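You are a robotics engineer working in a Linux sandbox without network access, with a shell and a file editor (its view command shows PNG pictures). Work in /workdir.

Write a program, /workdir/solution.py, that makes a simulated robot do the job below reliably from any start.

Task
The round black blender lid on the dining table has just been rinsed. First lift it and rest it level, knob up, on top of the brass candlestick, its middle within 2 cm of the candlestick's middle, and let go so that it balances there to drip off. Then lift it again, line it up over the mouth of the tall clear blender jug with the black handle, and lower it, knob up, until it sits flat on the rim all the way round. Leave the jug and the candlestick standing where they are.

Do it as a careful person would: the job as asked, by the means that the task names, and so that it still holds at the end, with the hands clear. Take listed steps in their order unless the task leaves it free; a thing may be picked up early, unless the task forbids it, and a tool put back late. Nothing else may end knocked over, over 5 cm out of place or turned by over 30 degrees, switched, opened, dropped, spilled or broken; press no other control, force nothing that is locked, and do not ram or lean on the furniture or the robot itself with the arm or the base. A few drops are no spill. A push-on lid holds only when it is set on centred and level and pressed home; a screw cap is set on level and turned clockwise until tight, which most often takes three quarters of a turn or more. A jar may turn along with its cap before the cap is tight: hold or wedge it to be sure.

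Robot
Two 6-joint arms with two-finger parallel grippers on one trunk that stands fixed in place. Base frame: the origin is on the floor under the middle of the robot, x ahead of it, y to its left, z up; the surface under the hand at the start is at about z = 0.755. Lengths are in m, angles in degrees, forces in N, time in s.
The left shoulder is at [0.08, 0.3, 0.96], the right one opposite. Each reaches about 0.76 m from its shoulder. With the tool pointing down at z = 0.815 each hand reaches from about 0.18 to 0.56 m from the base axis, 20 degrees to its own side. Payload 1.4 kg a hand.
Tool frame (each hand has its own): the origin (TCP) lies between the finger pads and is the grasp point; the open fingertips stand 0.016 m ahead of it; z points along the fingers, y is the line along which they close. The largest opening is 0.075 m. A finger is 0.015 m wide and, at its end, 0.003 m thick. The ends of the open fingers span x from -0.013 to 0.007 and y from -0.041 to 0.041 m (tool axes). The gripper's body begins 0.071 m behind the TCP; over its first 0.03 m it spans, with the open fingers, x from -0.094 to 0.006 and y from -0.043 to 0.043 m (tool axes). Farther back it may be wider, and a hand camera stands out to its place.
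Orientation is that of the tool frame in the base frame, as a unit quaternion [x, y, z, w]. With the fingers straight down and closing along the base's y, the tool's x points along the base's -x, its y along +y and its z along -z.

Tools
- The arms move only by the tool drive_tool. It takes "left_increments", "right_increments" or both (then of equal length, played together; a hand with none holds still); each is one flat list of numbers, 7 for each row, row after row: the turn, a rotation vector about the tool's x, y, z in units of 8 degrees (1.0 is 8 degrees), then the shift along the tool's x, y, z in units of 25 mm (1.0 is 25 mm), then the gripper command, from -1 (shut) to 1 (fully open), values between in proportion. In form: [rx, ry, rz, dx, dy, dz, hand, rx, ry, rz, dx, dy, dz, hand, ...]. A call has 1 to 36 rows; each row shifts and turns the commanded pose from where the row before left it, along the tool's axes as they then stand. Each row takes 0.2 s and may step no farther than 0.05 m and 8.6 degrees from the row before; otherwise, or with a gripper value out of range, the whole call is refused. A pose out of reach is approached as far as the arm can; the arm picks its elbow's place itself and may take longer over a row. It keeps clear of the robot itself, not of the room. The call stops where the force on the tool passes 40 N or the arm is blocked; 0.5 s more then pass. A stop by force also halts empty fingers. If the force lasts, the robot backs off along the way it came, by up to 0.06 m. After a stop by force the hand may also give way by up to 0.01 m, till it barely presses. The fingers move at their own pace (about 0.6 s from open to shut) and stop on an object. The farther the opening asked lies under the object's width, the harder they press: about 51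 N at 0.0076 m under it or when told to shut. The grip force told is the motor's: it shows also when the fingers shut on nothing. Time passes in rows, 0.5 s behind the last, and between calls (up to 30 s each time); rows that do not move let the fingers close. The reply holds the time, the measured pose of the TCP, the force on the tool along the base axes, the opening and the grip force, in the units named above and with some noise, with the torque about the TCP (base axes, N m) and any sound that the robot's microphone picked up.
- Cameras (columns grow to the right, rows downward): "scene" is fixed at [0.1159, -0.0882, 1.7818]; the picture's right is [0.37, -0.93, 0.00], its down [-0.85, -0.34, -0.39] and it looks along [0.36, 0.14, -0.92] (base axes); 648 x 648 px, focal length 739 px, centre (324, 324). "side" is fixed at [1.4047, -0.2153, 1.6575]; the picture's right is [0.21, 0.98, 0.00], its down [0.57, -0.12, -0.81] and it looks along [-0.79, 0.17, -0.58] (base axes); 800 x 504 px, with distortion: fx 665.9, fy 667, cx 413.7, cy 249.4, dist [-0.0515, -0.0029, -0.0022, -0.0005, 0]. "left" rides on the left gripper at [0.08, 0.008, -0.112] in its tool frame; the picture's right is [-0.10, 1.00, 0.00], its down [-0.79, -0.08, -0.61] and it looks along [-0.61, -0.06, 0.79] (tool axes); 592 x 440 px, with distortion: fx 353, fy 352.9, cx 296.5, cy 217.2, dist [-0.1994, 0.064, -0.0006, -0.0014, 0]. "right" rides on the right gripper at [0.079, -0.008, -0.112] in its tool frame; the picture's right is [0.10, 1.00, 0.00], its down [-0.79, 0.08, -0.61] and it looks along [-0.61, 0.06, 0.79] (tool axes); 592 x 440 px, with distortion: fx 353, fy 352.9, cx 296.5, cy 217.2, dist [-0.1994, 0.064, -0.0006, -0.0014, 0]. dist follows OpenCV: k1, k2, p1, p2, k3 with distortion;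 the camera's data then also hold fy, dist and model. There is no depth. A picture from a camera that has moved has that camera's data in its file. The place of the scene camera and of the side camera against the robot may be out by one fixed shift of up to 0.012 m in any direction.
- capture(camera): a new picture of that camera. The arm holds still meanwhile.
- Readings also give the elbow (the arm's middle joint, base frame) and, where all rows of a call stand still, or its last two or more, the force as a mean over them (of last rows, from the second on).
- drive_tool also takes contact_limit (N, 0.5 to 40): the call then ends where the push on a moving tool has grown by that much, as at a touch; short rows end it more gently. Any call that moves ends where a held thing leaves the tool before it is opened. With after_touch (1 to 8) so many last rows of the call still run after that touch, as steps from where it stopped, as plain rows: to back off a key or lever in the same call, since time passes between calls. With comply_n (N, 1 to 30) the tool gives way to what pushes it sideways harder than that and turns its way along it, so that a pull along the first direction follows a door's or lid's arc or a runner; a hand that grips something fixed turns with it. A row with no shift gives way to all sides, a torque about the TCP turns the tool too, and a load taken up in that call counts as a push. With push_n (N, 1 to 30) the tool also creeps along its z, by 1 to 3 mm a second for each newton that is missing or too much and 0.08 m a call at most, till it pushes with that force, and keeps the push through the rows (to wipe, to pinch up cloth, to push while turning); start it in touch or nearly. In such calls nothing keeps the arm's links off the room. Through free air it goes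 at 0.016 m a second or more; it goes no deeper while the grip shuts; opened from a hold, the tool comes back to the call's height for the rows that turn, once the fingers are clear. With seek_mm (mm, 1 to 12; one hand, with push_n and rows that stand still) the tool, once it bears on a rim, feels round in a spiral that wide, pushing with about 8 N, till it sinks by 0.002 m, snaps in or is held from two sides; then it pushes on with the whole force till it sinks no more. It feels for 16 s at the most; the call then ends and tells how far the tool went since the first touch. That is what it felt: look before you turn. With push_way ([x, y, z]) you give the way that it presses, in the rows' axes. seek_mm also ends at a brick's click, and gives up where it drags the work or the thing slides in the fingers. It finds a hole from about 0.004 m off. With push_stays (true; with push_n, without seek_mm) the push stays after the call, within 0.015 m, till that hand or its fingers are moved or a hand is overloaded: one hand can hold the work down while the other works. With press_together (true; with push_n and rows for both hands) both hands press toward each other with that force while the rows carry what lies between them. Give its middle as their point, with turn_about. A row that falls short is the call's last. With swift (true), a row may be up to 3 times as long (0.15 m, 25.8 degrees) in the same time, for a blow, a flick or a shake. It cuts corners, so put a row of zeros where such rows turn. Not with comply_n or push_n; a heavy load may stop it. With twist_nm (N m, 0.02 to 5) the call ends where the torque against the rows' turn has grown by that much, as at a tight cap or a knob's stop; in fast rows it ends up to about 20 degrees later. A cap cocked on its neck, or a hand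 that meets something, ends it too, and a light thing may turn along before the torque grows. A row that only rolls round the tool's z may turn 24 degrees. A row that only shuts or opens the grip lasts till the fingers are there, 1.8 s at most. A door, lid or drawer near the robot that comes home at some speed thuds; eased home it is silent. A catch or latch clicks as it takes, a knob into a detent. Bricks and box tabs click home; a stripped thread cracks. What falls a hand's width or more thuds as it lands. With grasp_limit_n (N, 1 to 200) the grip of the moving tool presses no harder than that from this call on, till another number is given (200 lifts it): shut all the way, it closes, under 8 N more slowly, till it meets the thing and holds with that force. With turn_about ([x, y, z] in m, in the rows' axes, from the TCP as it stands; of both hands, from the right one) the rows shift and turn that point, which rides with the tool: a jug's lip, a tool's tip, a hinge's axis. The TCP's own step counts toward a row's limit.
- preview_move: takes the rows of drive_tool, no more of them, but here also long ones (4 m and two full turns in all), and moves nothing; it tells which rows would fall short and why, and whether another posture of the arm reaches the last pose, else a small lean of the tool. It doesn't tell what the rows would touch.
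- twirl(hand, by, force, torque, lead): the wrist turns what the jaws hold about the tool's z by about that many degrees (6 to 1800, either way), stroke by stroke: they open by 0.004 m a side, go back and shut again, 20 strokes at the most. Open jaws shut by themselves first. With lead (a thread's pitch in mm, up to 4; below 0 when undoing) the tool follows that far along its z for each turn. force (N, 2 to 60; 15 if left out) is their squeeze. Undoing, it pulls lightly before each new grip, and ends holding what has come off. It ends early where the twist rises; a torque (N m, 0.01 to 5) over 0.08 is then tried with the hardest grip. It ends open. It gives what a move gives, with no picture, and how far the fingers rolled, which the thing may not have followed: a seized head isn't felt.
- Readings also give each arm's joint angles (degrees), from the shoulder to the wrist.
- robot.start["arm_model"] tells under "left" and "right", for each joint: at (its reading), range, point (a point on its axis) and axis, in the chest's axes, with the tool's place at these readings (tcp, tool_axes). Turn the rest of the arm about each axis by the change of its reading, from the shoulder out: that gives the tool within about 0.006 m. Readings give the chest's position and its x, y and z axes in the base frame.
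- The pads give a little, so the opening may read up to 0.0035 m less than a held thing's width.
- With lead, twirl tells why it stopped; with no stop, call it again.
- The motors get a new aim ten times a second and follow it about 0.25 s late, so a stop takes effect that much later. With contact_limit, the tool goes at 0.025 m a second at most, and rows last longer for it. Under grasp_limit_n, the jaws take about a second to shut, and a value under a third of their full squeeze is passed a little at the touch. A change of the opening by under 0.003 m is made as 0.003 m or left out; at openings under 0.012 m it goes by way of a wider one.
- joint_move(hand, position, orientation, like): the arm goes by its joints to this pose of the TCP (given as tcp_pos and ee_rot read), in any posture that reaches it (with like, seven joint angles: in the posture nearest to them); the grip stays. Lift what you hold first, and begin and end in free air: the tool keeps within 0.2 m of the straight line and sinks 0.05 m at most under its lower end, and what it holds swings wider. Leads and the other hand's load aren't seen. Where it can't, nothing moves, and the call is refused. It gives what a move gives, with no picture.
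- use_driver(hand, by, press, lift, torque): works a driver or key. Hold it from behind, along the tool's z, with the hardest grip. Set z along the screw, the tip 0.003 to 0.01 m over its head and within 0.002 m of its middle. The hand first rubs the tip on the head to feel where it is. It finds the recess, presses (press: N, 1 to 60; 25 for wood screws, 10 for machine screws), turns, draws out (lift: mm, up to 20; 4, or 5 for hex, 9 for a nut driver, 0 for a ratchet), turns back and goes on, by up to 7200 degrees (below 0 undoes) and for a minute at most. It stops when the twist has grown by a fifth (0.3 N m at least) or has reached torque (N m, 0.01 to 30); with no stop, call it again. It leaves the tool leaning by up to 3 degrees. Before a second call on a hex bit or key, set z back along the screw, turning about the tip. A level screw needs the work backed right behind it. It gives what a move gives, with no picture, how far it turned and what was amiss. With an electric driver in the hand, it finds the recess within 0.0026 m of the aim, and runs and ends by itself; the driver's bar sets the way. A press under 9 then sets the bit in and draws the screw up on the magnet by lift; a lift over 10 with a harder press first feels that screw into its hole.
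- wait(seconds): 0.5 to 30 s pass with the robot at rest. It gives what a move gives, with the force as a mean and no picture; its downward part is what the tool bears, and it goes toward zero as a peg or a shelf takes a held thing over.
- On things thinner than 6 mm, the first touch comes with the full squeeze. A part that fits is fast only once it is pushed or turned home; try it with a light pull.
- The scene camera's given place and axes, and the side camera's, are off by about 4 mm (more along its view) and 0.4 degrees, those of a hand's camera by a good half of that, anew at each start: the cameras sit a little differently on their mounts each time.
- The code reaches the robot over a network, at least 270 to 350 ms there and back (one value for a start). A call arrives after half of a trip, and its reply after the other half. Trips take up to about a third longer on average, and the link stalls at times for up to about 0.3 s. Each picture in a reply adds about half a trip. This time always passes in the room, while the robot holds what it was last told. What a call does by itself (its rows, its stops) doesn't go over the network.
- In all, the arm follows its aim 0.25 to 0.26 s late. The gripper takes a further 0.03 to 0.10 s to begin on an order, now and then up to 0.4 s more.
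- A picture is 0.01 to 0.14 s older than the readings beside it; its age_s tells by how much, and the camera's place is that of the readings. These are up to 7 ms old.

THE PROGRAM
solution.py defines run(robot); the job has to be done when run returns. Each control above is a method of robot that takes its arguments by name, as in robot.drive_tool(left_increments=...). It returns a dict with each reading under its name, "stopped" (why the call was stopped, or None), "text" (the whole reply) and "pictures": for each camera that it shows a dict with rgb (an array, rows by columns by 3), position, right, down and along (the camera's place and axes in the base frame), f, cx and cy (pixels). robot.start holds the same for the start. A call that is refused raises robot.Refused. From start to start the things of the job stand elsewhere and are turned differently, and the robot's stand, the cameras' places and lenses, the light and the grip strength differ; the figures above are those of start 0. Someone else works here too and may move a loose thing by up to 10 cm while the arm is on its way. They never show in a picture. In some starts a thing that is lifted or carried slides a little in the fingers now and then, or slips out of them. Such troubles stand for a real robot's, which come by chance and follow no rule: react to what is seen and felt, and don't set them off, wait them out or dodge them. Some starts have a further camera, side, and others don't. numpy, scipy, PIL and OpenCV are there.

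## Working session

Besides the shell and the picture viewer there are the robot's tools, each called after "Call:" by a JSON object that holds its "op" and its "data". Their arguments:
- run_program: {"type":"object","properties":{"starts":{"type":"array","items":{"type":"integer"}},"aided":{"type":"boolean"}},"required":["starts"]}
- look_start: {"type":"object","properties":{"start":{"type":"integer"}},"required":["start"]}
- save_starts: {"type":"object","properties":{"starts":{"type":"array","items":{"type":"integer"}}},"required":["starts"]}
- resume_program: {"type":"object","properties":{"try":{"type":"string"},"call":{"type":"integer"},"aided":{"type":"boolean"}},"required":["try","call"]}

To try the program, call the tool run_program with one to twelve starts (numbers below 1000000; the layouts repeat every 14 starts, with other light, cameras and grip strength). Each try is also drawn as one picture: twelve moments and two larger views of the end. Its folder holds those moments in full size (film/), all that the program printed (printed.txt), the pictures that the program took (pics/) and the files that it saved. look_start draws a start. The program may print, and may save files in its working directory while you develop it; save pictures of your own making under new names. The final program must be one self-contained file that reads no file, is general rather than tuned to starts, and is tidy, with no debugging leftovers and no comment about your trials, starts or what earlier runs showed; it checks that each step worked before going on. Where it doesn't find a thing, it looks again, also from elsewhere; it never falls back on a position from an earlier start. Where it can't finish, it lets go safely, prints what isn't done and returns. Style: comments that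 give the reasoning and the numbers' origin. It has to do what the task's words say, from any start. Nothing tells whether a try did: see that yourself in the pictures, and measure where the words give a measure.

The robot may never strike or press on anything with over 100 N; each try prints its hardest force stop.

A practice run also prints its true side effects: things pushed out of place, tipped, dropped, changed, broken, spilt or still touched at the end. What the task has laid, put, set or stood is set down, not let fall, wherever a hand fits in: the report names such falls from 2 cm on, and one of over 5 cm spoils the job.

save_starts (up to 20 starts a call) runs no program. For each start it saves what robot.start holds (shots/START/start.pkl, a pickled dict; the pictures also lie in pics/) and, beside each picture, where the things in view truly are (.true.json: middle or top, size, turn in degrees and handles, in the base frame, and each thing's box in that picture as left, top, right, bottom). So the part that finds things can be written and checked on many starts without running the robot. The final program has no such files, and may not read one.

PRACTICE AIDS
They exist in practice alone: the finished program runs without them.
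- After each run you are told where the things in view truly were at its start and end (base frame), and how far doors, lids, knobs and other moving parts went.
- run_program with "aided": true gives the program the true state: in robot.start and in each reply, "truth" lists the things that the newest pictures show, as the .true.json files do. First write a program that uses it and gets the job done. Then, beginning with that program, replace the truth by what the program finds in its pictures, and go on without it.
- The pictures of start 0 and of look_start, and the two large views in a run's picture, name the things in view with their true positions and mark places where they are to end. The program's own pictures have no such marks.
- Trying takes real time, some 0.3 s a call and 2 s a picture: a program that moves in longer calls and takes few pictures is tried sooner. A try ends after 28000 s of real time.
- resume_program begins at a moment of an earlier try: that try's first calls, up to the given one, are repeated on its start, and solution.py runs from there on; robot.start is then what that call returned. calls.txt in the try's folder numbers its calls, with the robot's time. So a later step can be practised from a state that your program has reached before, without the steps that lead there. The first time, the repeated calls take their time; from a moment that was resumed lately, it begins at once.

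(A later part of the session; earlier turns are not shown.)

```bash
cd /workdir && cat src/c_arm.py src/d_plan.py
```

```text
# ---------------------------------------------------------------- the arms

# Half the dead band that friction leaves in each joint (commanded minus read angle, moving one way
# against moving the other), taken a little small so as not to overshoot. The shoulder's grows with
# the weight on it, and is given per metre of reach.
SLACK = np.radians([0.17, 0.0, 0.42, 0.35, 0.2, 0.22])
SLACK_PER_REACH = np.radians([0, 1.35, 0, 0, 0, 0])
DROOP = np.radians([0, -0.35, -0.2, -0.6, 0, 0])  # commanded minus read angle that the lid's weight adds
MIN_ELBOW = np.radians(24)  # the arm is straight at 16 degrees, and hard to steer near it
CAMERA = np.array([0.08, 0.0, -0.112])  # hand camera in the tool frame
# Balls (x, y, z, radius in the tool frame) that cover fingers, rails, wrist and camera.
HAND_BALLS = np.array(
    [(x, side * y, z, r) for side in (-1, 1) for x, y, z, r in
     [(-0.003, 0.040, 0.005, 0.012), (-0.018, 0.047, -0.035, 0.026),
      (-0.020, 0.045, -0.078, 0.030), (-0.070, 0.045, -0.078, 0.030)]]
    + [(-0.044, 0, -0.12, 0.045), (-0.10, 0, -0.125, 0.035), (-0.05, 0, -0.17, 0.06), (-0.044, 0, -0.24, 0.05),
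       (0.04, 0, -0.125, 0.016), (*CAMERA, 0.022)])
# Corners of one open finger (tool frame), from its outline in the hand's camera.
FINGER = np.array([(-5, 37.5, 15.5), (6, 37.5, 15.5), (6, 40, 15.5), (11, 68, -52), (11, 37.5, -52),
                   (-20, 37.5, 1), (-60, 37.5, -62), (-20, 66, -45)]) / 1000


class Arm:
    """Kinematics of one arm, and moves that allow for the friction in its joints."""

    def __init__(self, robot, hand):
        self.robot, self.hand = robot, hand
        model = robot.start["arm_model"][hand]
        chest, axes = np.array(robot.start["chest position"]), np.array(robot.start["chest axes"])
        self.joints = [i for i, (low, high) in enumerate(model["range"]) if high > low]
        self.zero = np.radians(model["at"])[self.joints]
        self.low, self.high = np.radians(model["range"])[self.joints].T + np.radians([[3], [-3]])
        self.low[2] = MIN_ELBOW
        self.points = chest + np.array(model["point"])[self.joints] @ axes
        self.axes = np.array([unit(a) for a in np.array(model["axis"])[self.joints] @ axes])
        self.tool = (chest + np.array(model["tcp"]) @ axes,
                     Rotation.from_matrix((np.array(model["tool_axes"]) @ axes).T).as_matrix())
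        self.shoulder = self.points[0]
        self.grip, self.loaded = 1.0, False
        self.side = np.zeros(6)  # at which end of its dead band each joint lies: -1 to 1
        self.sag = np.zeros(6)  # what else each joint has lately been off by
        self.read(robot.start)
        self.aim = self.pos, self.rot  # the commanded pose

    def read(self, reply):
        self.pos = np.array(reply[self.hand + "_tcp_pos"])
        self.rot = Rotation.from_quat(reply[self.hand + "_ee_rot"]).as_matrix()
        self.width, self.squeeze = reply[self.hand + "_grip_width"], reply[self.hand + "_finger_force"]
        # Joint angles are read to 0.1 degree only; the tool's pose gives them more finely.
        angles = np.radians(reply[self.hand + "_joint angles"])[self.joints]
        refined = self.solve(self.pos, self.rot, angles, limits=False)
        self.q = angles if refined is None else refined

    def chain(self, q):
        """Joint points, joint axes and the tool's place and axes at joint angles q."""
        rot, shift, points, axes = np.eye(3), np.zeros(3), [], []
        for point, axis, angle in zip(self.points, self.axes, q - self.zero):
            points.append(rot @ point + shift)
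            axes.append(rot @ axis)
            rot = rot @ turn(axis * angle)
            shift = points[-1] - rot @ point
        return np.array(points), np.array(axes), rot @ self.tool[0] + shift, rot @ self.tool[1]

    def solve(self, pos, rot, q=None, limits=True):
        """Joint angles near q for a tool pose (damped Newton steps), or None."""
        q = self.zero.copy() if q is None else q.copy()
        for _ in range(30):
            points, axes, at, facing = self.chain(q)
            error = np.r_[pos - at, 0.2 * turn_vector(rot @ facing.T)]
            if np.linalg.norm(error) < 5e-5:
                return q
            jacobian = np.vstack([np.cross(axes, at - points).T, 0.2 * axes.T])
            step = np.linalg.solve(jacobian.T @ jacobian + 1e-6 * np.eye(6), jacobian.T @ error)
            q += step / max(1.0, np.abs(step).max() / 0.4)
            if limits:
                q = np.clip(q, self.low, self.high)
        return None

    def bearing(self, point):
        """Direction from the shoulder to a point, in degrees."""
        return np.degrees(np.arctan2(point[1] - self.shoulder[1], point[0] - self.shoulder[0]))

    def to_tool(self, thing):
        """A thing's place and axes in the tool frame."""
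        return self.rot.T @ (thing.pos - self.pos), self.rot.T @ thing.rot

    def balls(self, q):
        """Balls (x, y, z, radius) that cover hand and forearm."""
        points, _, at, facing = self.chain(q)
        forearm = [(*(points[3] + share * (points[2] - points[3])), 0.05) for share in (0.3, 0.6, 0.9)]
        return np.vstack([np.c_[at + HAND_BALLS[:, :3] @ facing.T, HAND_BALLS[:, 3]], forearm])

    def hulls(self):
        """Clouds of points round the parts that hide things: two fingers, rails, motor, camera and links."""
        points = self.chain(self.q)[0]
        finger, rails = FINGER + [0, (self.width - 0.075) / 2, 0], self.width / 2 + 0.023
        boxes = [((-0.094, 0.006), (-rails, rails), (-0.10, -0.065)), ((-0.125, -0.01), (-0.03, 0.03), (-0.155, -0.10)),
                 ((0, 0.095), (-0.02, 0.02), (-0.135, -0.105))]
        hand = [finger, finger * [1, -1, 1], *(np.array(list(itertools.product(*box))) for box in boxes)]
        ring = 0.038 * np.array([heading(angle) for angle in range(0, 360, 45)])
        links = [np.vstack([points[i] + ring, points[i + 1] + ring]) for i in (2, 3, 4)]
        return [self.pos + corners @ self.rot.T for corners in hand] + links

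    def path(self, poses, step=0.03):
        """Joint angles, one set a row, along straight lines through the poses; None if out of reach."""
        path, q, (pos, rot) = [], self.q, (self.pos, self.rot)
        for to_pos, to_rot in poses:
            swing = turn_vector(to_rot @ rot.T)
            rows = int(1.3 * max(np.linalg.norm(to_pos - pos) / step, np.linalg.norm(swing) / np.radians(5))) + 1
            # Starting and ending gently keeps the soft joints from swinging past their aim.
            for share in (1 - np.cos(np.pi * np.arange(1, rows + 1) / rows)) / 2:
                q_next = self.solve(pos + share * (to_pos - pos), turn(share * swing) @ rot, q)
                if q_next is None or np.abs(q_next - q).max() > np.radians(25):
                    return None
                q = q_next
                path.append(q)
            pos, rot = to_pos, to_rot
        return path

    def follow(self, path, touching=False):
        """Drive along a path. Each joint is aimed ahead by its dead band in the way it has to go."""
        aims, before = [], self.q
        for q in path:
            # A joint that has less than 0.1 degree to go only takes up that share of its slack.
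            self.side = np.clip(self.side + 2 * (q - before) / np.radians(0.1), -1, 1)
            slack = SLACK + SLACK_PER_REACH * np.linalg.norm((self.chain(q)[2] - self.shoulder)[:2])
            aims.append(self.chain(q + self.side * slack + self.loaded * DROOP + self.sag)[2:])
            before = q
        stopped = self.drive(aims)
        if not stopped and not touching:
            self.sag = np.clip(self.sag + path[-1] - self.q, -np.radians(1.5), np.radians(1.5))
        return stopped

    def drive(self, aims, grips=None):
        """Send commanded poses as rows; returns why the robot stopped, or None."""
        rows, (pos, rot) = [], self.aim
        for (to_pos, to_rot), grip in zip(aims, grips or itertools.repeat(self.grip)):
            swing, shift = turn_vector(rot.T @ to_rot), to_pos - pos
            parts = int(max(np.linalg.norm(swing) / np.radians(8.4), np.linalg.norm(shift) / 0.048)) + 1
            for _ in range(parts):
                rows.append([*np.degrees(swing) / parts / 8, *rot.T @ shift / parts / 0.025, grip])
                rot = rot @ turn(swing / parts)
            pos, self.grip = to_pos, grip
        for first in range(0, len(rows), 36):
            flat = [float(value) for row in rows[first:first + 36] for value in row]
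            reply = self.robot.drive_tool(**{self.hand + "_increments": flat})
            self.read(reply)
            if reply["stopped"]:
                self.aim, self.side = (self.pos, self.rot), np.zeros(6)
                return reply["stopped"]
        self.aim = pos, rot
        return None

    def set_grip(self, *grips):
        """Run the fingers through these commands, one a row, with the arm still."""
        self.drive([self.aim] * len(grips), grips)

    def grips_knob(self):
        """Shut the fingers, and tell whether they press on something as wide as the knob (49 mm)."""
        self.set_grip(-1)
        return 0.04 < self.width < 0.06 and self.squeeze > 10


# ---------------------------------------------------------------- planning

MARGIN = 0.035  # kept from everything: covers the scene camera's error plus the arm's lag
# Balls that cover the held lid, relative to the TCP.
LID_BALLS = np.array([(*(0.055 * heading(a) - 0.027 * UP), 0.018) for a in range(0, 360, 30)]
                     + [(0, 0, -0.027, 0.018)])


def gaps(arm, q, posts, other):
    """Distances from the arm to each upright cylinder (x, y, radius, top), the table, the trunk and the other arm."""
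    balls = arm.balls(q)
    trunk = (balls[:len(HAND_BALLS), 0] - balls[:len(HAND_BALLS), 3]).min() - 0.12  # the trunk ends at x = 0.12
    if arm.loaded:
        balls = np.vstack([balls, LID_BALLS + [*arm.chain(q)[2], 0]])
    centres, radii = balls[:, :3], balls[:, 3]
    beside = np.linalg.norm(centres[:, None, :2] - posts[:, :2], axis=2) - posts[:, 2]
    above = centres[:, 2:] - posts[:, 3]
    to_posts = np.hypot(np.maximum(beside, 0), np.maximum(above, 0)) - radii[:, None]
    to_other = np.linalg.norm(centres[:, None] - other[:, :3], axis=2) - radii[:, None] - other[:, 3]
    return np.r_[to_posts.min(axis=0), (centres[:, 2] - radii).min() - TABLE, trunk, to_other.min()]


def find_route(arm, pos, rot, posts, other):
    """The shortest clear path to a pose, straight or by one via point; None if there is none."""
    goal = arm.solve(pos, rot, arm.q)
    if goal is None:
        return None

    def clearance(q):
        return gaps(arm, q, posts, other)

    def radial(point):
        return turn(UP * np.radians(arm.bearing(point)))

    def length(via):
        return np.linalg.norm(via - arm.pos) + np.linalg.norm(via - pos)

    def via_pose(via):
        # The tool turns with the arm's bearing, so a lid that is level at both ends stays level.
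        first, last = radial(arm.pos).T @ arm.rot, radial(pos).T @ rot
        share = np.linalg.norm(via - arm.pos) / length(via)
        return via, radial(via) @ turn(share * turn_vector(last @ first.T)) @ first

    top = max(arm.pos[2], pos[2])
    vias = itertools.product([arm.pos[0], pos[0], *np.arange(0.24, 0.60, 0.02)],
                             np.linspace(arm.pos[1], pos[1], 7), [top, top + 0.07, top + 0.14, top + 0.21])
    vias = sorted(map(np.array, vias), key=length)
    for margin in (MARGIN, MARGIN / 2):
        # Where an end of the path is itself nearer to a thing, the path may come as near.
        need = np.minimum(margin, np.minimum(clearance(arm.q), clearance(goal)) - 0.004)
        for poses in itertools.chain([[]], ([via_pose(via)] for via in vias)):
            if poses:
                q = arm.solve(*poses[0], goal)
                if q is None or (clearance(q) < need).any():
                    continue
            path = arm.path(poses + [(pos, rot)])
            if path and all((clearance(q) >= need).all() for q in path):
                return path
    return None


def grasp_height(tilt):
    """Height of the TCP over the lid's foot when fingers that lean by tilt degrees take the knob.

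    The lid's top is 23 mm high where the open fingertips come down; their corner lies 16 mm
    ahead of the TCP and 7 mm beside it. They stay 4 mm clear, which leaves 8 mm of knob between the pads.
    """
    return 0.0275 + 0.016 * np.cos(np.radians(tilt)) + 0.007 * np.sin(np.radians(tilt))


BEHIND = 0.006  # the TCP stays this far short of the lid's axis, so that the leaning tips meet the knob's middle
HOVER = 0.045  # the lid arrives this far over its target: the arm's readings may be 15 mm off


def grasp_pose(foot, yaw, tilt):
    return foot + grasp_height(tilt) * UP - BEHIND * heading(yaw), tool_axes(yaw, tilt)


def standoff(yaw, tilt):
    """From the grasp back to where the hand's camera sees the whole lid below its fingers."""
    return -0.09 * heading(yaw) + (0.03 + 0.09 * np.tan(np.radians(max(0, 55 - tilt)))) * UP


def free_yaw(arm, foot, tilt, margin, posts, other):
    """A direction from which the arm can take or leave the lid at foot with margin to spare, or None."""
    posts = posts[np.linalg.norm(posts[:, :2] - foot[:2], axis=1) > 0.03]  # not what the lid rests on
    for swing in (0, -15, 15, -30, 30, -45, 45):
        yaw = arm.bearing(foot) + swing
        pos, rot = grasp_pose(foot, yaw, tilt)
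        farther = margin * heading(arm.bearing(foot))
        for offset in (farther + HOVER * UP, farther, -farther, standoff(yaw, tilt)):
            q = arm.solve(pos + offset, rot)
            if q is None:
                break
            *beside, table, trunk, other_arm = gaps(arm, q, posts, other)
            if min(table, trunk) < 0.02 or min(*beside, other_arm) < 0.01:
                break
        else:
            return yaw
    return None


def viewpoints(watcher, aim, distances, tilts, holder, posts, other):
    """Poses (yaw, pos, rot) from which a free hand's camera sees the point aim just past its fingertips, best first."""
    ray = unit(np.array([0, 0, 0.016]) - CAMERA)
    holder_yaw = np.degrees(np.arctan2(holder.rot[1, 2], holder.rot[0, 2]))
    found = []
    for distance, tilt, swing in itertools.product(distances, tilts, range(-80, 81, 10)):
        yaw = watcher.bearing(aim) + swing
        rot = tool_axes(yaw, tilt)
        pos = aim - rot @ (distance * ray + CAMERA)
        q = watcher.solve(pos, rot, watcher.q)
        if q is None or gaps(watcher, q, posts, other).min() < MARGIN:
            continue
        # Looking across the holding arm keeps its gripper out of the way; a bent wrist and a far camera cost.
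        across = abs((yaw - holder_yaw + 180) % 360 - 180)
        cost = max(0, 85 - across) + 0.3 * abs(swing) + 300 * distance + 0.3 * abs(tilt - tilts[0])
        # So does anything tall that stands in the line of sight.
        before, aside = ((aim[:2] - posts[:, :2]) @ heading(yaw + angle)[:2] for angle in (0, 90))
        cost += 60 * ((before > 0.1) & (np.abs(aside) < posts[:, 2] + 0.04) & (posts[:, 3] > aim[2] - 0.03)).any()
        found.append((cost, yaw, pos, rot))
    return [entry[1:] for entry in sorted(found, key=lambda entry: entry[0])]
```

```bash
cd /workdir && cat src/dev_log.py src/z_dev.py vis.py show.py t29.py; ls runs; cat runs/012_start10/lines.txt | head -80
```

```text
import pickle
np.set_printoptions(precision=4, suppress=True, linewidth=200)
class Logged:
    """Development only: records every call."""
    def __init__(s, robot):
        s._r = robot; s.start = robot.start; s.Refused = robot.Refused; s.tag = ''
        s.log = [('start', robot.start)]; s.state = {k: v for k, v in robot.start.items() if k not in ('pictures', 'truth')}
        s.truth = {}; s.lines = []; s._tr(robot.start)
    def _tr(s, r):
        for o in r.get('truth') or []: s.truth[o['name']] = o
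    def __getattr__(s, name):
        def call(**kw):
            r = getattr(s._r, name)(**kw)
            if 'left_tcp_pos' in r: s.state = {k: v for k, v in r.items() if k not in ('pictures', 'truth')}
            s._tr(r)
            s.log.append((name + ' ' + s.tag, {**r, 'state': s.state, 'known': dict(s.truth), 'kw': kw}))
            if r.get('stopped'): s.say('STOP', r['stopped'])
            if 'heard' in r.get('text', '') or 'sound' in r.get('text', ''): s.say('SOUND', [l for l in r['text'].split('\n') if 'heard' in l or 'sound' in l])
            return r
        return call
    def say(s, *a): s.lines.append('%d %.0fs ' % (len(s.log) - 1, s.state['time_s']) + ' '.join(map(str, a)))
    def dump(s):
        open('lines.txt', 'w').write('\n'.join(s.lines) + '\n'); pickle.dump(s.log, open('log.pkl', 'wb'))


# ---- development only
import time as _t
TN={LID:'blender lid',STICK:'brass candlestick',JUG:'blender jug'}
FAULT=set()
def _foot(R,sh):
    o=R.truth.get(TN[sh])
    if o is None: return np.full(3,np.nan)
    c=np.array(o['centre'],float)
    if sh is JUG: c-=0.024*heading(o['yaw']); c[2]=0.755
    elif sh is STICK: c[2]=0.755
    else: c[2]-=0.0195
    return c
def _mm(v): return np.round(np.array(v)*1000,1).tolist()
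def _wrap(cls,name,after,before=None):
    f=getattr(cls,name)
    def g(s,*a,**k):
        if before: before(s,*a,**k)
        r=f(s,*a,**k); after(s,r,*a,**k); return r
    setattr(cls,name,g)
_run=run
def run(robot):
    R=Logged(robot); tl=lambda:R.truth.get('blender lid',{}).get('tilt')
    def lf(s,r,arm,pos,rot,reach):
        sup,v,l=s.last; up=l.rot[:,2]; fw=unit(np.cross(arm.rot[:,1],up)); d=arm.pos-l.pos
        R.log[-1][1]['fit']=[(v.camera,[(LID,l.pos,l.rot)])]
        R.say('own',arm.hand,'%.2f'%sup,'tcp',_mm([d@fw,d@np.cross(up,fw),d@up]),'th %.1f roll %.1f'%(np.degrees(np.arccos(-arm.rot[:,2]@up)),np.degrees(arm.rot[:,1]@up)),'dev',_mm(l.pos-pos),'w',arm.width,'true',_foot(R,LID).round(3).tolist(),tl())
    _wrap(Eyes,'lid_from',lf)
    def gm(s,r,ex,reach,shift):
        if s.last is None: R.say('gauge: no target',s.found); return
        sup,alt,side,above,l=s.last; T=s.target; top=T.shape.height*UP; d=_foot(R,LID)-_foot(R,T.shape)
        R.log[-2][1]['fit']=[(side.camera,[(LID,l.pos,l.rot),(T.shape,T.pos,T.rot)])]; R.log[-1][1]['fit']=[(above.camera,[(LID,l.pos,l.rot)])]
        R.say('gauge','%.2f %.2f'%tuple(sup),[float(a) for a in alt],'new %.2f'%s.found if s.found else '','est',_mm(l.pos-T.pos-top),'t%.1f'%l.tilt(),np.degrees(l.rot[:2,2]).round(1).tolist(),'dev',_mm(l.pos-ex.pos),'| err',_mm(l.pos-T.pos-d),'t',tl())
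    def gb(s,*a): s.last=None; s.found=0
    _wrap(Gauge,'measure',gm,gb)
    _wrap(Job,'note',lambda s,r,v,t:R.say('note',NAMES[t.shape],'%.2f'%v.support(t),t.pos.round(3).tolist(),'err',_mm(t.pos-_foot(R,t.shape)),list(map(int,s.handle)) if t.shape is JUG else ''))
    _wrap(Job,'plan',lambda s,r,a,b:R.say('PLAN',a.round(2).tolist(),b.round(2).tolist(),r and (r[0].hand,r[1],round(r[2]),round(r[3]),round(r[2]-r[0].bearing(a)),round(r[3]-r[0].bearing(b)))))
    def mv(tag): return lambda s,r,arm,pos,rot,*a,**k:R.say(tag,arm.hand,'err',_mm(arm.pos-pos),np.degrees(turn_vector(arm.rot@rot.T)).round(1).tolist(),'F',R.state[arm.hand+'_ft_force'])
    _wrap(Job,'step',lambda s,r,arm,*P,**k:mv('  step')(s,r,arm,*P[-1])); _wrap(Job,'travel',mv('  travel'))
    _wrap(Job,'pick',lambda s,r,*a:R.say('PICKED shift',_mm(s.shift)))
    _wrap(Job,'watch',lambda s,r,h,t:R.say('WATCH',r.watcher.hand,r.watcher.pos.round(3).tolist(),np.round(s.used_yaws[t.shape]).tolist()))
    _wrap(Job,'let_go',lambda s,r,*a:R.say('LET GO'))
    _wrap(Job,'lay',lambda s,r,*a:R.say('LAID'))
    def sv(s,r):
        R.say('SURVEY under',s.under and NAMES[s.under])
        if s.under and R.truth: print('on',NAMES[s.under],_mm(_foot(R,LID)-_foot(R,s.under)),tl())
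    _wrap(Job,'survey',sv)
    def sb(s,m): Exception.__init__(s,m); R.say('SETBACK',m); print('setback %d %.0fs'%(len(R.log)-1,R.state['time_s']),m[:110])
    Setback.__init__=sb
    faults(R)
    try: _run(R)
    finally:
        for t,r in R.log:
            if 'fit' in r: r['fit']=[(dict(pos=c.pos,rot=c.rot),[(NAMES[a],p,q) for a,p,q in T]) for c,T in r['fit']]
        R.dump()
def faults(R): pass
import os
src=''.join(open('/workdir/src/'+f).read() for f in ('a_head.py','b_vision.py','c_arm.py','d_plan.py','e_eyes.py'))
exec(compile(src,'joined','exec'))
from common import load,grid,save,crop,logpics,proj,rect
import pickle,glob,copy,time
np.set_printoptions(precision=2,suppress=True,linewidth=200)
def true_foot(K,name):
    o=K[name]; c=np.array(o['centre'],float)
    if name=='blender jug': c-=0.024*heading(o['yaw']); c[2]=0.755
    elif name=='brass candlestick': c[2]=0.755
    else:
        c[2]-=0.0195
        if abs(c[2]-0.755)<0.0012: c[2]=0.755
    return c
NAMES={'lid':'blender lid','stick':'brass candlestick','jug':'blender jug'}
def draw(view,things,size=320,gamma=.6,flip=False):
    A=[view.outline(t) for t in things]; at=np.vstack([a[1] for a in A])
    if len(at)==0: return np.zeros((size,size,3),np.uint8)
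    lo,hi=at.min(0),at.max(0); c=(lo+hi)/2; h=(hi-lo).max()/2+10; s=size/2/h*(-1 if flip else 1)
    M=np.array([[s,0,size/2-s*c[0]],[0,s,size/2-s*c[1]]])
    im=cv2.warpAffine((255*(view.rgb/255)**gamma).astype(np.uint8),M,(size,size),flags=cv2.INTER_CUBIC)
    for _,at,n in A:
        if not len(at): continue
        o,g=view.edges(at,n,1.0); q=g*np.exp(-.5*(o/.9)**2)
        for u,k in zip(at,q): cv2.circle(im,tuple(((M[:,:2]@u+M[:,2])*16).astype(int)),14,(0,255,0) if k>.4 else (255,0,0),-1,cv2.LINE_AA,4)
    return im
RUNS=['006_start0','007_start1','007_start2','006_start3','006_start4']+['007_start%d'%i for i in range(5,14)]
class Replay:
    def __init__(s,run):
        s.L=pickle.load(open(f'/workdir/runs/{run}/log.pkl','rb')); s.start=s.L[0][1]
        s.arms={h:Arm(s,h) for h in ('left','right')}; s.eyes=Eyes(s,list(s.arms.values()))
    def goto(s,tag):
        s.pics={}
        for t,r in s.L:
            if t=='capture '+tag: s.pics.update(r['pictures']); s.K=r['known']; st=r['state']
        for a in s.arms.values(): a.read(st)
    def capture(s,camera): return {'pictures':{camera:s.pics[camera]}}
    def foot(s,n): return true_foot(s.K,NAMES[n])
# show.py run call [call...] : overlays of the fits logged at these calls
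from vis import *
import sys
SH={'lid':LID,'candlestick':STICK,'jug':JUG}
L=pickle.load(open(f'/workdir/runs/{sys.argv[1]}/log.pkl','rb')); ims=[]
size=620 if len(sys.argv)<6 else 480 if len(sys.argv)<11 else 320
for k in sys.argv[2:]:
    full=k.endswith('f'); k=int(k.rstrip('f')); t,r=L[k]
    for c,p in r['pictures'].items():
        if full or 'fit' not in r:
            im=p['rgb'] if c in('scene','side') else p['rgb'][::-1,::-1]; s=size/max(im.shape[:2]); im=cv2.resize(im,None,fx=s,fy=s,interpolation=cv2.INTER_AREA)
        else:
            cam=Camera(p,FIXED); cm,T=r['fit'][0]; cam.place(cm['pos'],cm['rot'],FIXED)
            im=draw(View(p['rgb'],cam),[Thing(SH[n],a,LOOSE,b) for n,a,b in T],size,flip=c!='scene')
        im=im.copy(); cv2.putText(im,'%d %s'%(k,c),(3,14),0,.5,(255,255,0),1); ims.append(im)
save('m0.png',grid(ims,min(len(ims),4 if size==480 else 6)))
# jug gauge errors on all runs, against the jug's heading
from vis import *
import sys,vis,os
vis.PLAY=eval(sys.argv[1]); rng=np.random.default_rng(0); rows=[]
def add(run,R,G,lid,d):
    e=(lid.pos-G.target.pos-d)*1000; yaw=R.K[NAMES['jug']]['yaw']; ray=unit((G.target.pos-G.station[0])*[1,1,0]); sr=unit((G.target.pos-np.array(R.pics['scene']['position']))*[1,1,0])
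    rows.append((run,e,heading(yaw),ray,sr))
hold=lambda o:grasp_height(np.degrees(np.arccos(-o.rot[2,2])))*UP-BEHIND*unit(o.rot[:,2]*[1,1,0])
for run in RUNS:
    R=Replay(run); w,o=R.arms['right'],R.arms['left']; R.goto('survey'); G=Gauge(R.eyes,w,find_standing(R.eyes.fixed_view(),JUG,[R.foot('jug')],.03))
    for stage in('hover','low'):
        R.goto('jug '+stage); d=R.foot('lid')-R.foot('jug'); ex=Thing(LID,G.target.pos+d+rng.normal(0,.002,3),LOOSE)
        lid=G.measure(ex,.014,o.pos-hold(o)-ex.pos)
        if lid and not(run.endswith('t9') and stage=='low'): add(run,R,G,lid,d)
for run in [r for r in sorted(os.listdir('runs')) if r[:3]>='008' and os.path.exists(f'runs/{r}/log.pkl')]:
    R=Replay(run); last=None
    for k,(t,r) in enumerate(R.L):
        if not('fit' in r and len(r['fit'][0][1])==2): continue
        (_,lp,lr),(tn,tp,_)=r['fit'][0][1]; h=list(r['pictures'])[0]; w=R.arms[h]; o=R.arms['left' if h=='right' else 'right']
        if tn!='jug' or NAMES['lid'] not in R.L[k+1][1]['known']: continue
        for a in R.arms.values(): a.read(r['state'])
        R.pics={**r['pictures'],**R.L[k+1][1]['pictures']}; R.K=R.L[k+1][1]['known']
        if last is None or np.linalg.norm(last-w.pos)>.005: G=Gauge(R.eyes,w,Thing(JUG,tp,FIXED)); n=0; st=k
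        last=w.pos; n+=1
        if n>3: continue
        d=R.foot('lid')-R.foot('jug'); ex=Thing(LID,tp+d+rng.normal(0,.002,3),LOOSE,lr); lid=G.measure(ex,.014,o.pos-hold(o)-ex.pos)
        if lid: add(run+'/%d'%st,R,G,lid,d)
keys=list(dict.fromkeys(r[0] for r in rows)); A=np.array([np.mean([r[1:] for r in rows if r[0]==k],0) for k in keys]); e,h,ray,sr=A.transpose(1,0,2)
c=lambda u:np.c_[(e*u).sum(1),(e*np.cross(UP,u)).sum(1)]
T=np.c_[c(h),c(ray),c(sr),e[:,2]]
if len(sys.argv)>2:
    for k,t in zip(keys,T): print(k.ljust(16),t.round(1))
print(sys.argv[1],'head(2) ray(2) sceneray(2) z: mean',T.mean(0),'rms',np.sqrt((T**2).mean(0)))
e=e-h*T[:,0].mean(); T=np.c_[c(ray),c(sr)]; print('   corrected: mean',T.mean(0),'rms',np.sqrt((T**2).mean(0)),'max',np.linalg.norm(e[:,:2],axis=1).max())
002_start3
003_start3
004_start3
005_start0
005_start1
005_start2
005_start4
005_start5
005_start6
006_start0
006_start3
006_start4
007_start1
007_start10
007_start11
007_start12
007_start13
007_start2
007_start5
007_start6
007_start7
007_start8
007_start9
008_start1
008_start2
008_start3
009_start0
009_start2
009_start6
009_start8
010_start8
011_start4
011_start5
011_start6
011_start7
011_start8
011_start9
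012_start10
012_start11
012_start12
012_start13
012_start14
012_start15
1 3s   travel right err [0.1, -0.5, -0.3] [-0.0, 0.1, 0.0] F [2.5, 0.7, -0.4]
2 7s   travel left err [-0.2, -0.7, 0.6] [0.0, -0.1, 0.0] F [2.6, 0.5, 1.8]
3 7s note lid 0.66 [0.583, -0.099, 0.755] err [0.2, 1.0, 0.5] 
3 7s note candlestick 0.71 [0.488, 0.213, 0.755] err [2.8, 0.1, -0.0] 
3 7s note jug 0.57 [0.67, 0.128, 0.755] err [-0.0, -1.4, -0.0] [96]
3 7s SURVEY under None
3 7s PLAN [0.58, -0.1, 0.76] [0.49, 0.21, 0.84] ('left', 50, -37, -11, 0, 0)
4 14s   travel left err [-0.2, 1.3, -3.4] [0.4, 0.4, 0.3] F [-7.1, 5.2, 0.6]
6 14s own left 0.46 tcp [-96.7, 2.2, 83.1] th 51.2 roll -0.9 dev [-1.7, 2.3, -8.4] w 0.0749 true [0.583, -0.1, 0.755] 0
7 19s   step left err [0.6, -0.1, 1.4] [-0.0, -0.2, -0.1] F [-6.7, 6.0, 0.4]
8 19s own left 0.57 tcp [-7.3, -3.2, 71.5] th 51.9 roll -0.3 dev [3.4, 2.4, 2.9] w 0.0749 true [0.583, -0.1, 0.755] 0
9 21s   step left err [-1.0, 0.5, -2.0] [0.1, 0.2, -0.1] F [-4.9, 3.5, 2.0]
10 21s own left 0.49 tcp [-7.1, -3.5, 51.7] th 51.3 roll 0.3 dev [2.1, 2.1, -0.8] w 0.0749 true [0.583, -0.1, 0.755] 0
11 23s   step left err [-0.3, -1.9, 1.2] [-0.0, -0.2, 0.0] F [-7.3, 5.3, 0.9]
12 23s own left 0.50 tcp [-5.0, -2.1, 54.0] th 51.6 roll 0.1 dev [-0.0, 0.5, 0.2] w 0.0749 true [0.583, -0.1, 0.755] 0
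13 25s   step left err [1.0, 0.4, 0.1] [-0.0, -0.1, 0.3] F [-5.8, 3.9, 2.5]
14 25s own left 0.35 tcp [-11.7, -0.3, 48.8] th 53.7 roll -2.0 dev [5.4, -0.1, -6.2] w 0.0749 true [0.583, -0.1, 0.755] 0
14 25s SETBACK the lid is not where it was seen
16 30s LET GO
17 35s   travel left err [-1.5, -1.7, 0.1] [0.1, 0.0, 0.2] F [-0.2, -1.3, -2.7]
18 35s note lid 0.66 [0.583, -0.099, 0.755] err [0.2, 1.0, 0.5] 
18 35s note candlestick 0.71 [0.488, 0.213, 0.755] err [2.8, 0.1, -0.0] 
18 35s note jug 0.57 [0.67, 0.128, 0.755] err [0.0, -1.4, -0.0] [96]
18 35s SURVEY under None
18 35s PLAN [0.58, -0.1, 0.76] [0.49, 0.21, 0.84] ('left', 50, -37, -11, 0, 0)
19 43s   travel left err [1.0, -0.0, -2.3] [0.0, 0.0, 0.0] F [-5.4, 3.6, 0.8]
21 43s own left 0.47 tcp [-95.7, 1.2, 84.0] th 51.7 roll -1.0 dev [-1.1, 2.0, -8.1] w 0.0749 true [0.583, -0.1, 0.755] 0
22 48s   step left err [0.1, 0.3, 1.1] [-0.3, 0.2, 0.1] F [-5.6, 4.7, 0.4]
23 48s own left 0.57 tcp [-7.5, -3.1, 71.5] th 52.2 roll -0.7 dev [3.0, 2.6, 2.5] w 0.0749 true [0.583, -0.1, 0.755] 0
24 50s   step left err [0.7, 1.9, -0.6] [0.1, -0.2, 0.2] F [-0.4, 0.0, 3.8]
25 50s own left 0.48 tcp [-6.2, -1.2, 53.3] th 52.0 roll 0.4 dev [1.6, 2.5, -1.0] w 0.0749 true [0.583, -0.1, 0.755] 0
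26 52s   step left err [-0.9, -1.5, 0.4] [0.1, -0.1, -0.2] F [-0.2, 0.0, 2.3]
27 52s own left 0.37 tcp [-7.0, -2.1, 44.3] th 54.1 roll 1.6 dev [-0.6, -0.1, -1.2] w 0.0749 true [0.583, -0.1, 0.755] 0
27 52s SETBACK the lid is not where it was seen
29 56s LET GO
30 62s   travel left err [-2.2, -0.3, -1.0] [-0.1, 0.5, 0.2] F [0.5, -2.3, -1.0]
31 62s note lid 0.66 [0.583, -0.099, 0.755] err [0.2, 1.0, 0.5] 
31 62s note candlestick 0.71 [0.488, 0.213, 0.755] err [2.8, 0.1, -0.0] 
31 62s note jug 0.57 [0.67, 0.128, 0.755] err [-0.0, -1.4, -0.0] [96]
31 62s SURVEY under None
31 62s PLAN [0.58, -0.1, 0.76] [0.49, 0.21, 0.84] ('left', 50, -37, -11, 0, 0)
32 69s   travel left err [-0.4, -0.8, -0.2] [-0.1, 0.2, 0.4] F [-3.8, 3.6, 0.6]
34 69s own left 0.47 tcp [-96.1, 0.7, 86.3] th 51.6 roll -1.3 dev [-1.3, 2.1, -8.3] w 0.0749 true [0.583, -0.1, 0.755] 0
35 74s   step left err [1.3, -2.0, 0.7] [-0.0, -0.1, -0.3] F [-10.2, 7.7, 0.4]
36 74s own left 0.57 tcp [-5.5, -4.9, 71.0] th 52.3 roll -0.3 dev [3.6, 2.8, 2.8] w 0.0749 true [0.583, -0.1, 0.755] 0
37 76s   step left err [-1.5, 0.3, 1.7] [-0.0, -0.0, 0.0] F [0.2, -0.8, 1.7]
38 76s own left 0.48 tcp [-7.2, -3.8, 55.0] th 52.0 roll 0.3 dev [1.7, 2.4, -0.5] w 0.0749 true [0.583, -0.1, 0.755] 0
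39 78s   step left err [0.5, 0.4, -1.6] [0.2, -0.1, 0.1] F [-10.8, 7.2, 1.3]
40 78s own left 0.48 tcp [-5.8, 0.6, 51.6] th 51.9 roll 0.3 dev [0.1, -0.2, -0.4] w 0.0749 true [0.583, -0.1, 0.755] 0
41 80s   step left err [-0.9, -1.5, -0.1] [-0.2, 0.2, -0.3] F [1.0, -1.3, 1.1]
42 80s own left 0.36 tcp [-12.4, -2.0, 47.2] th 53.7 roll -1.7 dev [5.0, -1.6, -4.8] w 0.0749 true [0.583, -0.1, 0.755] 0
42 80s SETBACK the lid is not where it was seen
44 84s LET GO
45 90s   travel left err [-3.0, -1.2, -1.5] [-0.4, 0.0, 0.0] F [-0.6, -1.5, 0.2]
46 90s note lid 0.66 [0.583, -0.099, 0.755] err [0.2, 1.0, 0.5] 
46 90s note candlestick 0.71 [0.488, 0.213, 0.755] err [2.8, 0.1, -0.0] 
46 90s note jug 0.57 [0.67, 0.128, 0.755] err [0.0, -1.4, -0.0] [96]
46 90s SURVEY under None
46 90s PLAN [0.58, -0.1, 0.76] [0.49, 0.21, 0.84] ('left', 50, -37, -11, 0, 0)
47 98s   travel left err [-1.6, -1.2, -1.3] [0.3, 0.2, 0.5] F [-6.9, 4.7, 1.9]
49 98s own left 0.46 tcp [-96.9, -0.2, 84.9] th 51.5 roll -1.0 dev [-1.4, 2.0, -8.2] w 0.0749 true [0.583, -0.1, 0.755] 0
50 103s   step left err [0.1, -1.8, 1.7] [-0.3, -0.3, -0.0] F [-6.8, 5.9, 1.6]
51 103s own left 0.57 tcp [-6.5, -5.3, 72.1] th 52.3 roll -0.4 dev [3.5, 2.8, 2.6] w 0.0749 true [0.583, -0.1, 0.755] 0
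52 105s   step left err [-0.5, -0.7, -0.4] [-0.0, 0.1, -0.1] F [-2.0, 1.0, 2.6]
53 105s own left 0.46 tcp [-6.1, -4.3, 53.3] th 52.2 roll 0.3 dev [1.9, 2.4, -0.8] w 0.0749 true [0.583, -0.1, 0.755] 0
54 107s   step left err [0.6, 1.1, 0.2] [0.3, -0.3, 0.0] F [-2.8, 2.7, 0.8]
55 107s own left 0.48 tcp [-5.8, 1.3, 52.8] th 51.7 roll 0.3 dev [0.2, -0.1, 0.3] w 0.0749 true [0.583, -0.1, 0.755] 0
56 109s   step left err [0.3, -0.2, 2.7] [-0.3, -0.2, -0.1] F [-1.4, 0.6, 2.8]
57 109s own left 0.45 tcp [-5.4, 1.2, 46.1] th 52.1 roll 0.4 dev [-1.1, -0.8, -0.4] w 0.0749 true [0.583, -0.1, 0.755] 0
58 111s   step left err [-1.2, 0.4, -2.4] [0.3, 0.3, -0.0] F [-5.8, 4.2, 2.8]
59 111s own left 0.38 tcp [-9.8, 1.7, 42.9] th 55.4 roll 1.7 dev [-2.0, -2.2, -3.0] w 0.0749 true [0.583, -0.1, 0.755] 0
59 111s SETBACK the lid is not where it was seen
61 115s LET GO
62 121s   travel left err [-1.5, -0.8, 0.2] [-0.4, 0.2, -0.1] F [-1.5, -1.0, -2.6]
63 121s note lid 0.66 [0.583, -0.099, 0.755] err [0.2, 1.0, 0.5] 
63 121s note candlestick 0.71 [0.488, 0.213, 0.755] err [2.8, 0.1, -0.0] 
63 121s note jug 0.57 [0.67, 0.128, 0.755] err [-0.0, -1.4, -0.0] [96]
63 121s SURVEY under None
63 121s PLAN [0.58, -0.1, 0.76] [0.49, 0.21, 0.84] ('left', 50, -37, -11, 0, 0)
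64 128s   travel left err [-0.8, -2.0, 0.4] [-0.0, 0.3, 0.4] F [-3.6, 3.0, 0.7]
```

```bash
cd /workdir && python show.py 012_start10 12 14 27 57 59 14f && echo ok
```

```text
ok
```

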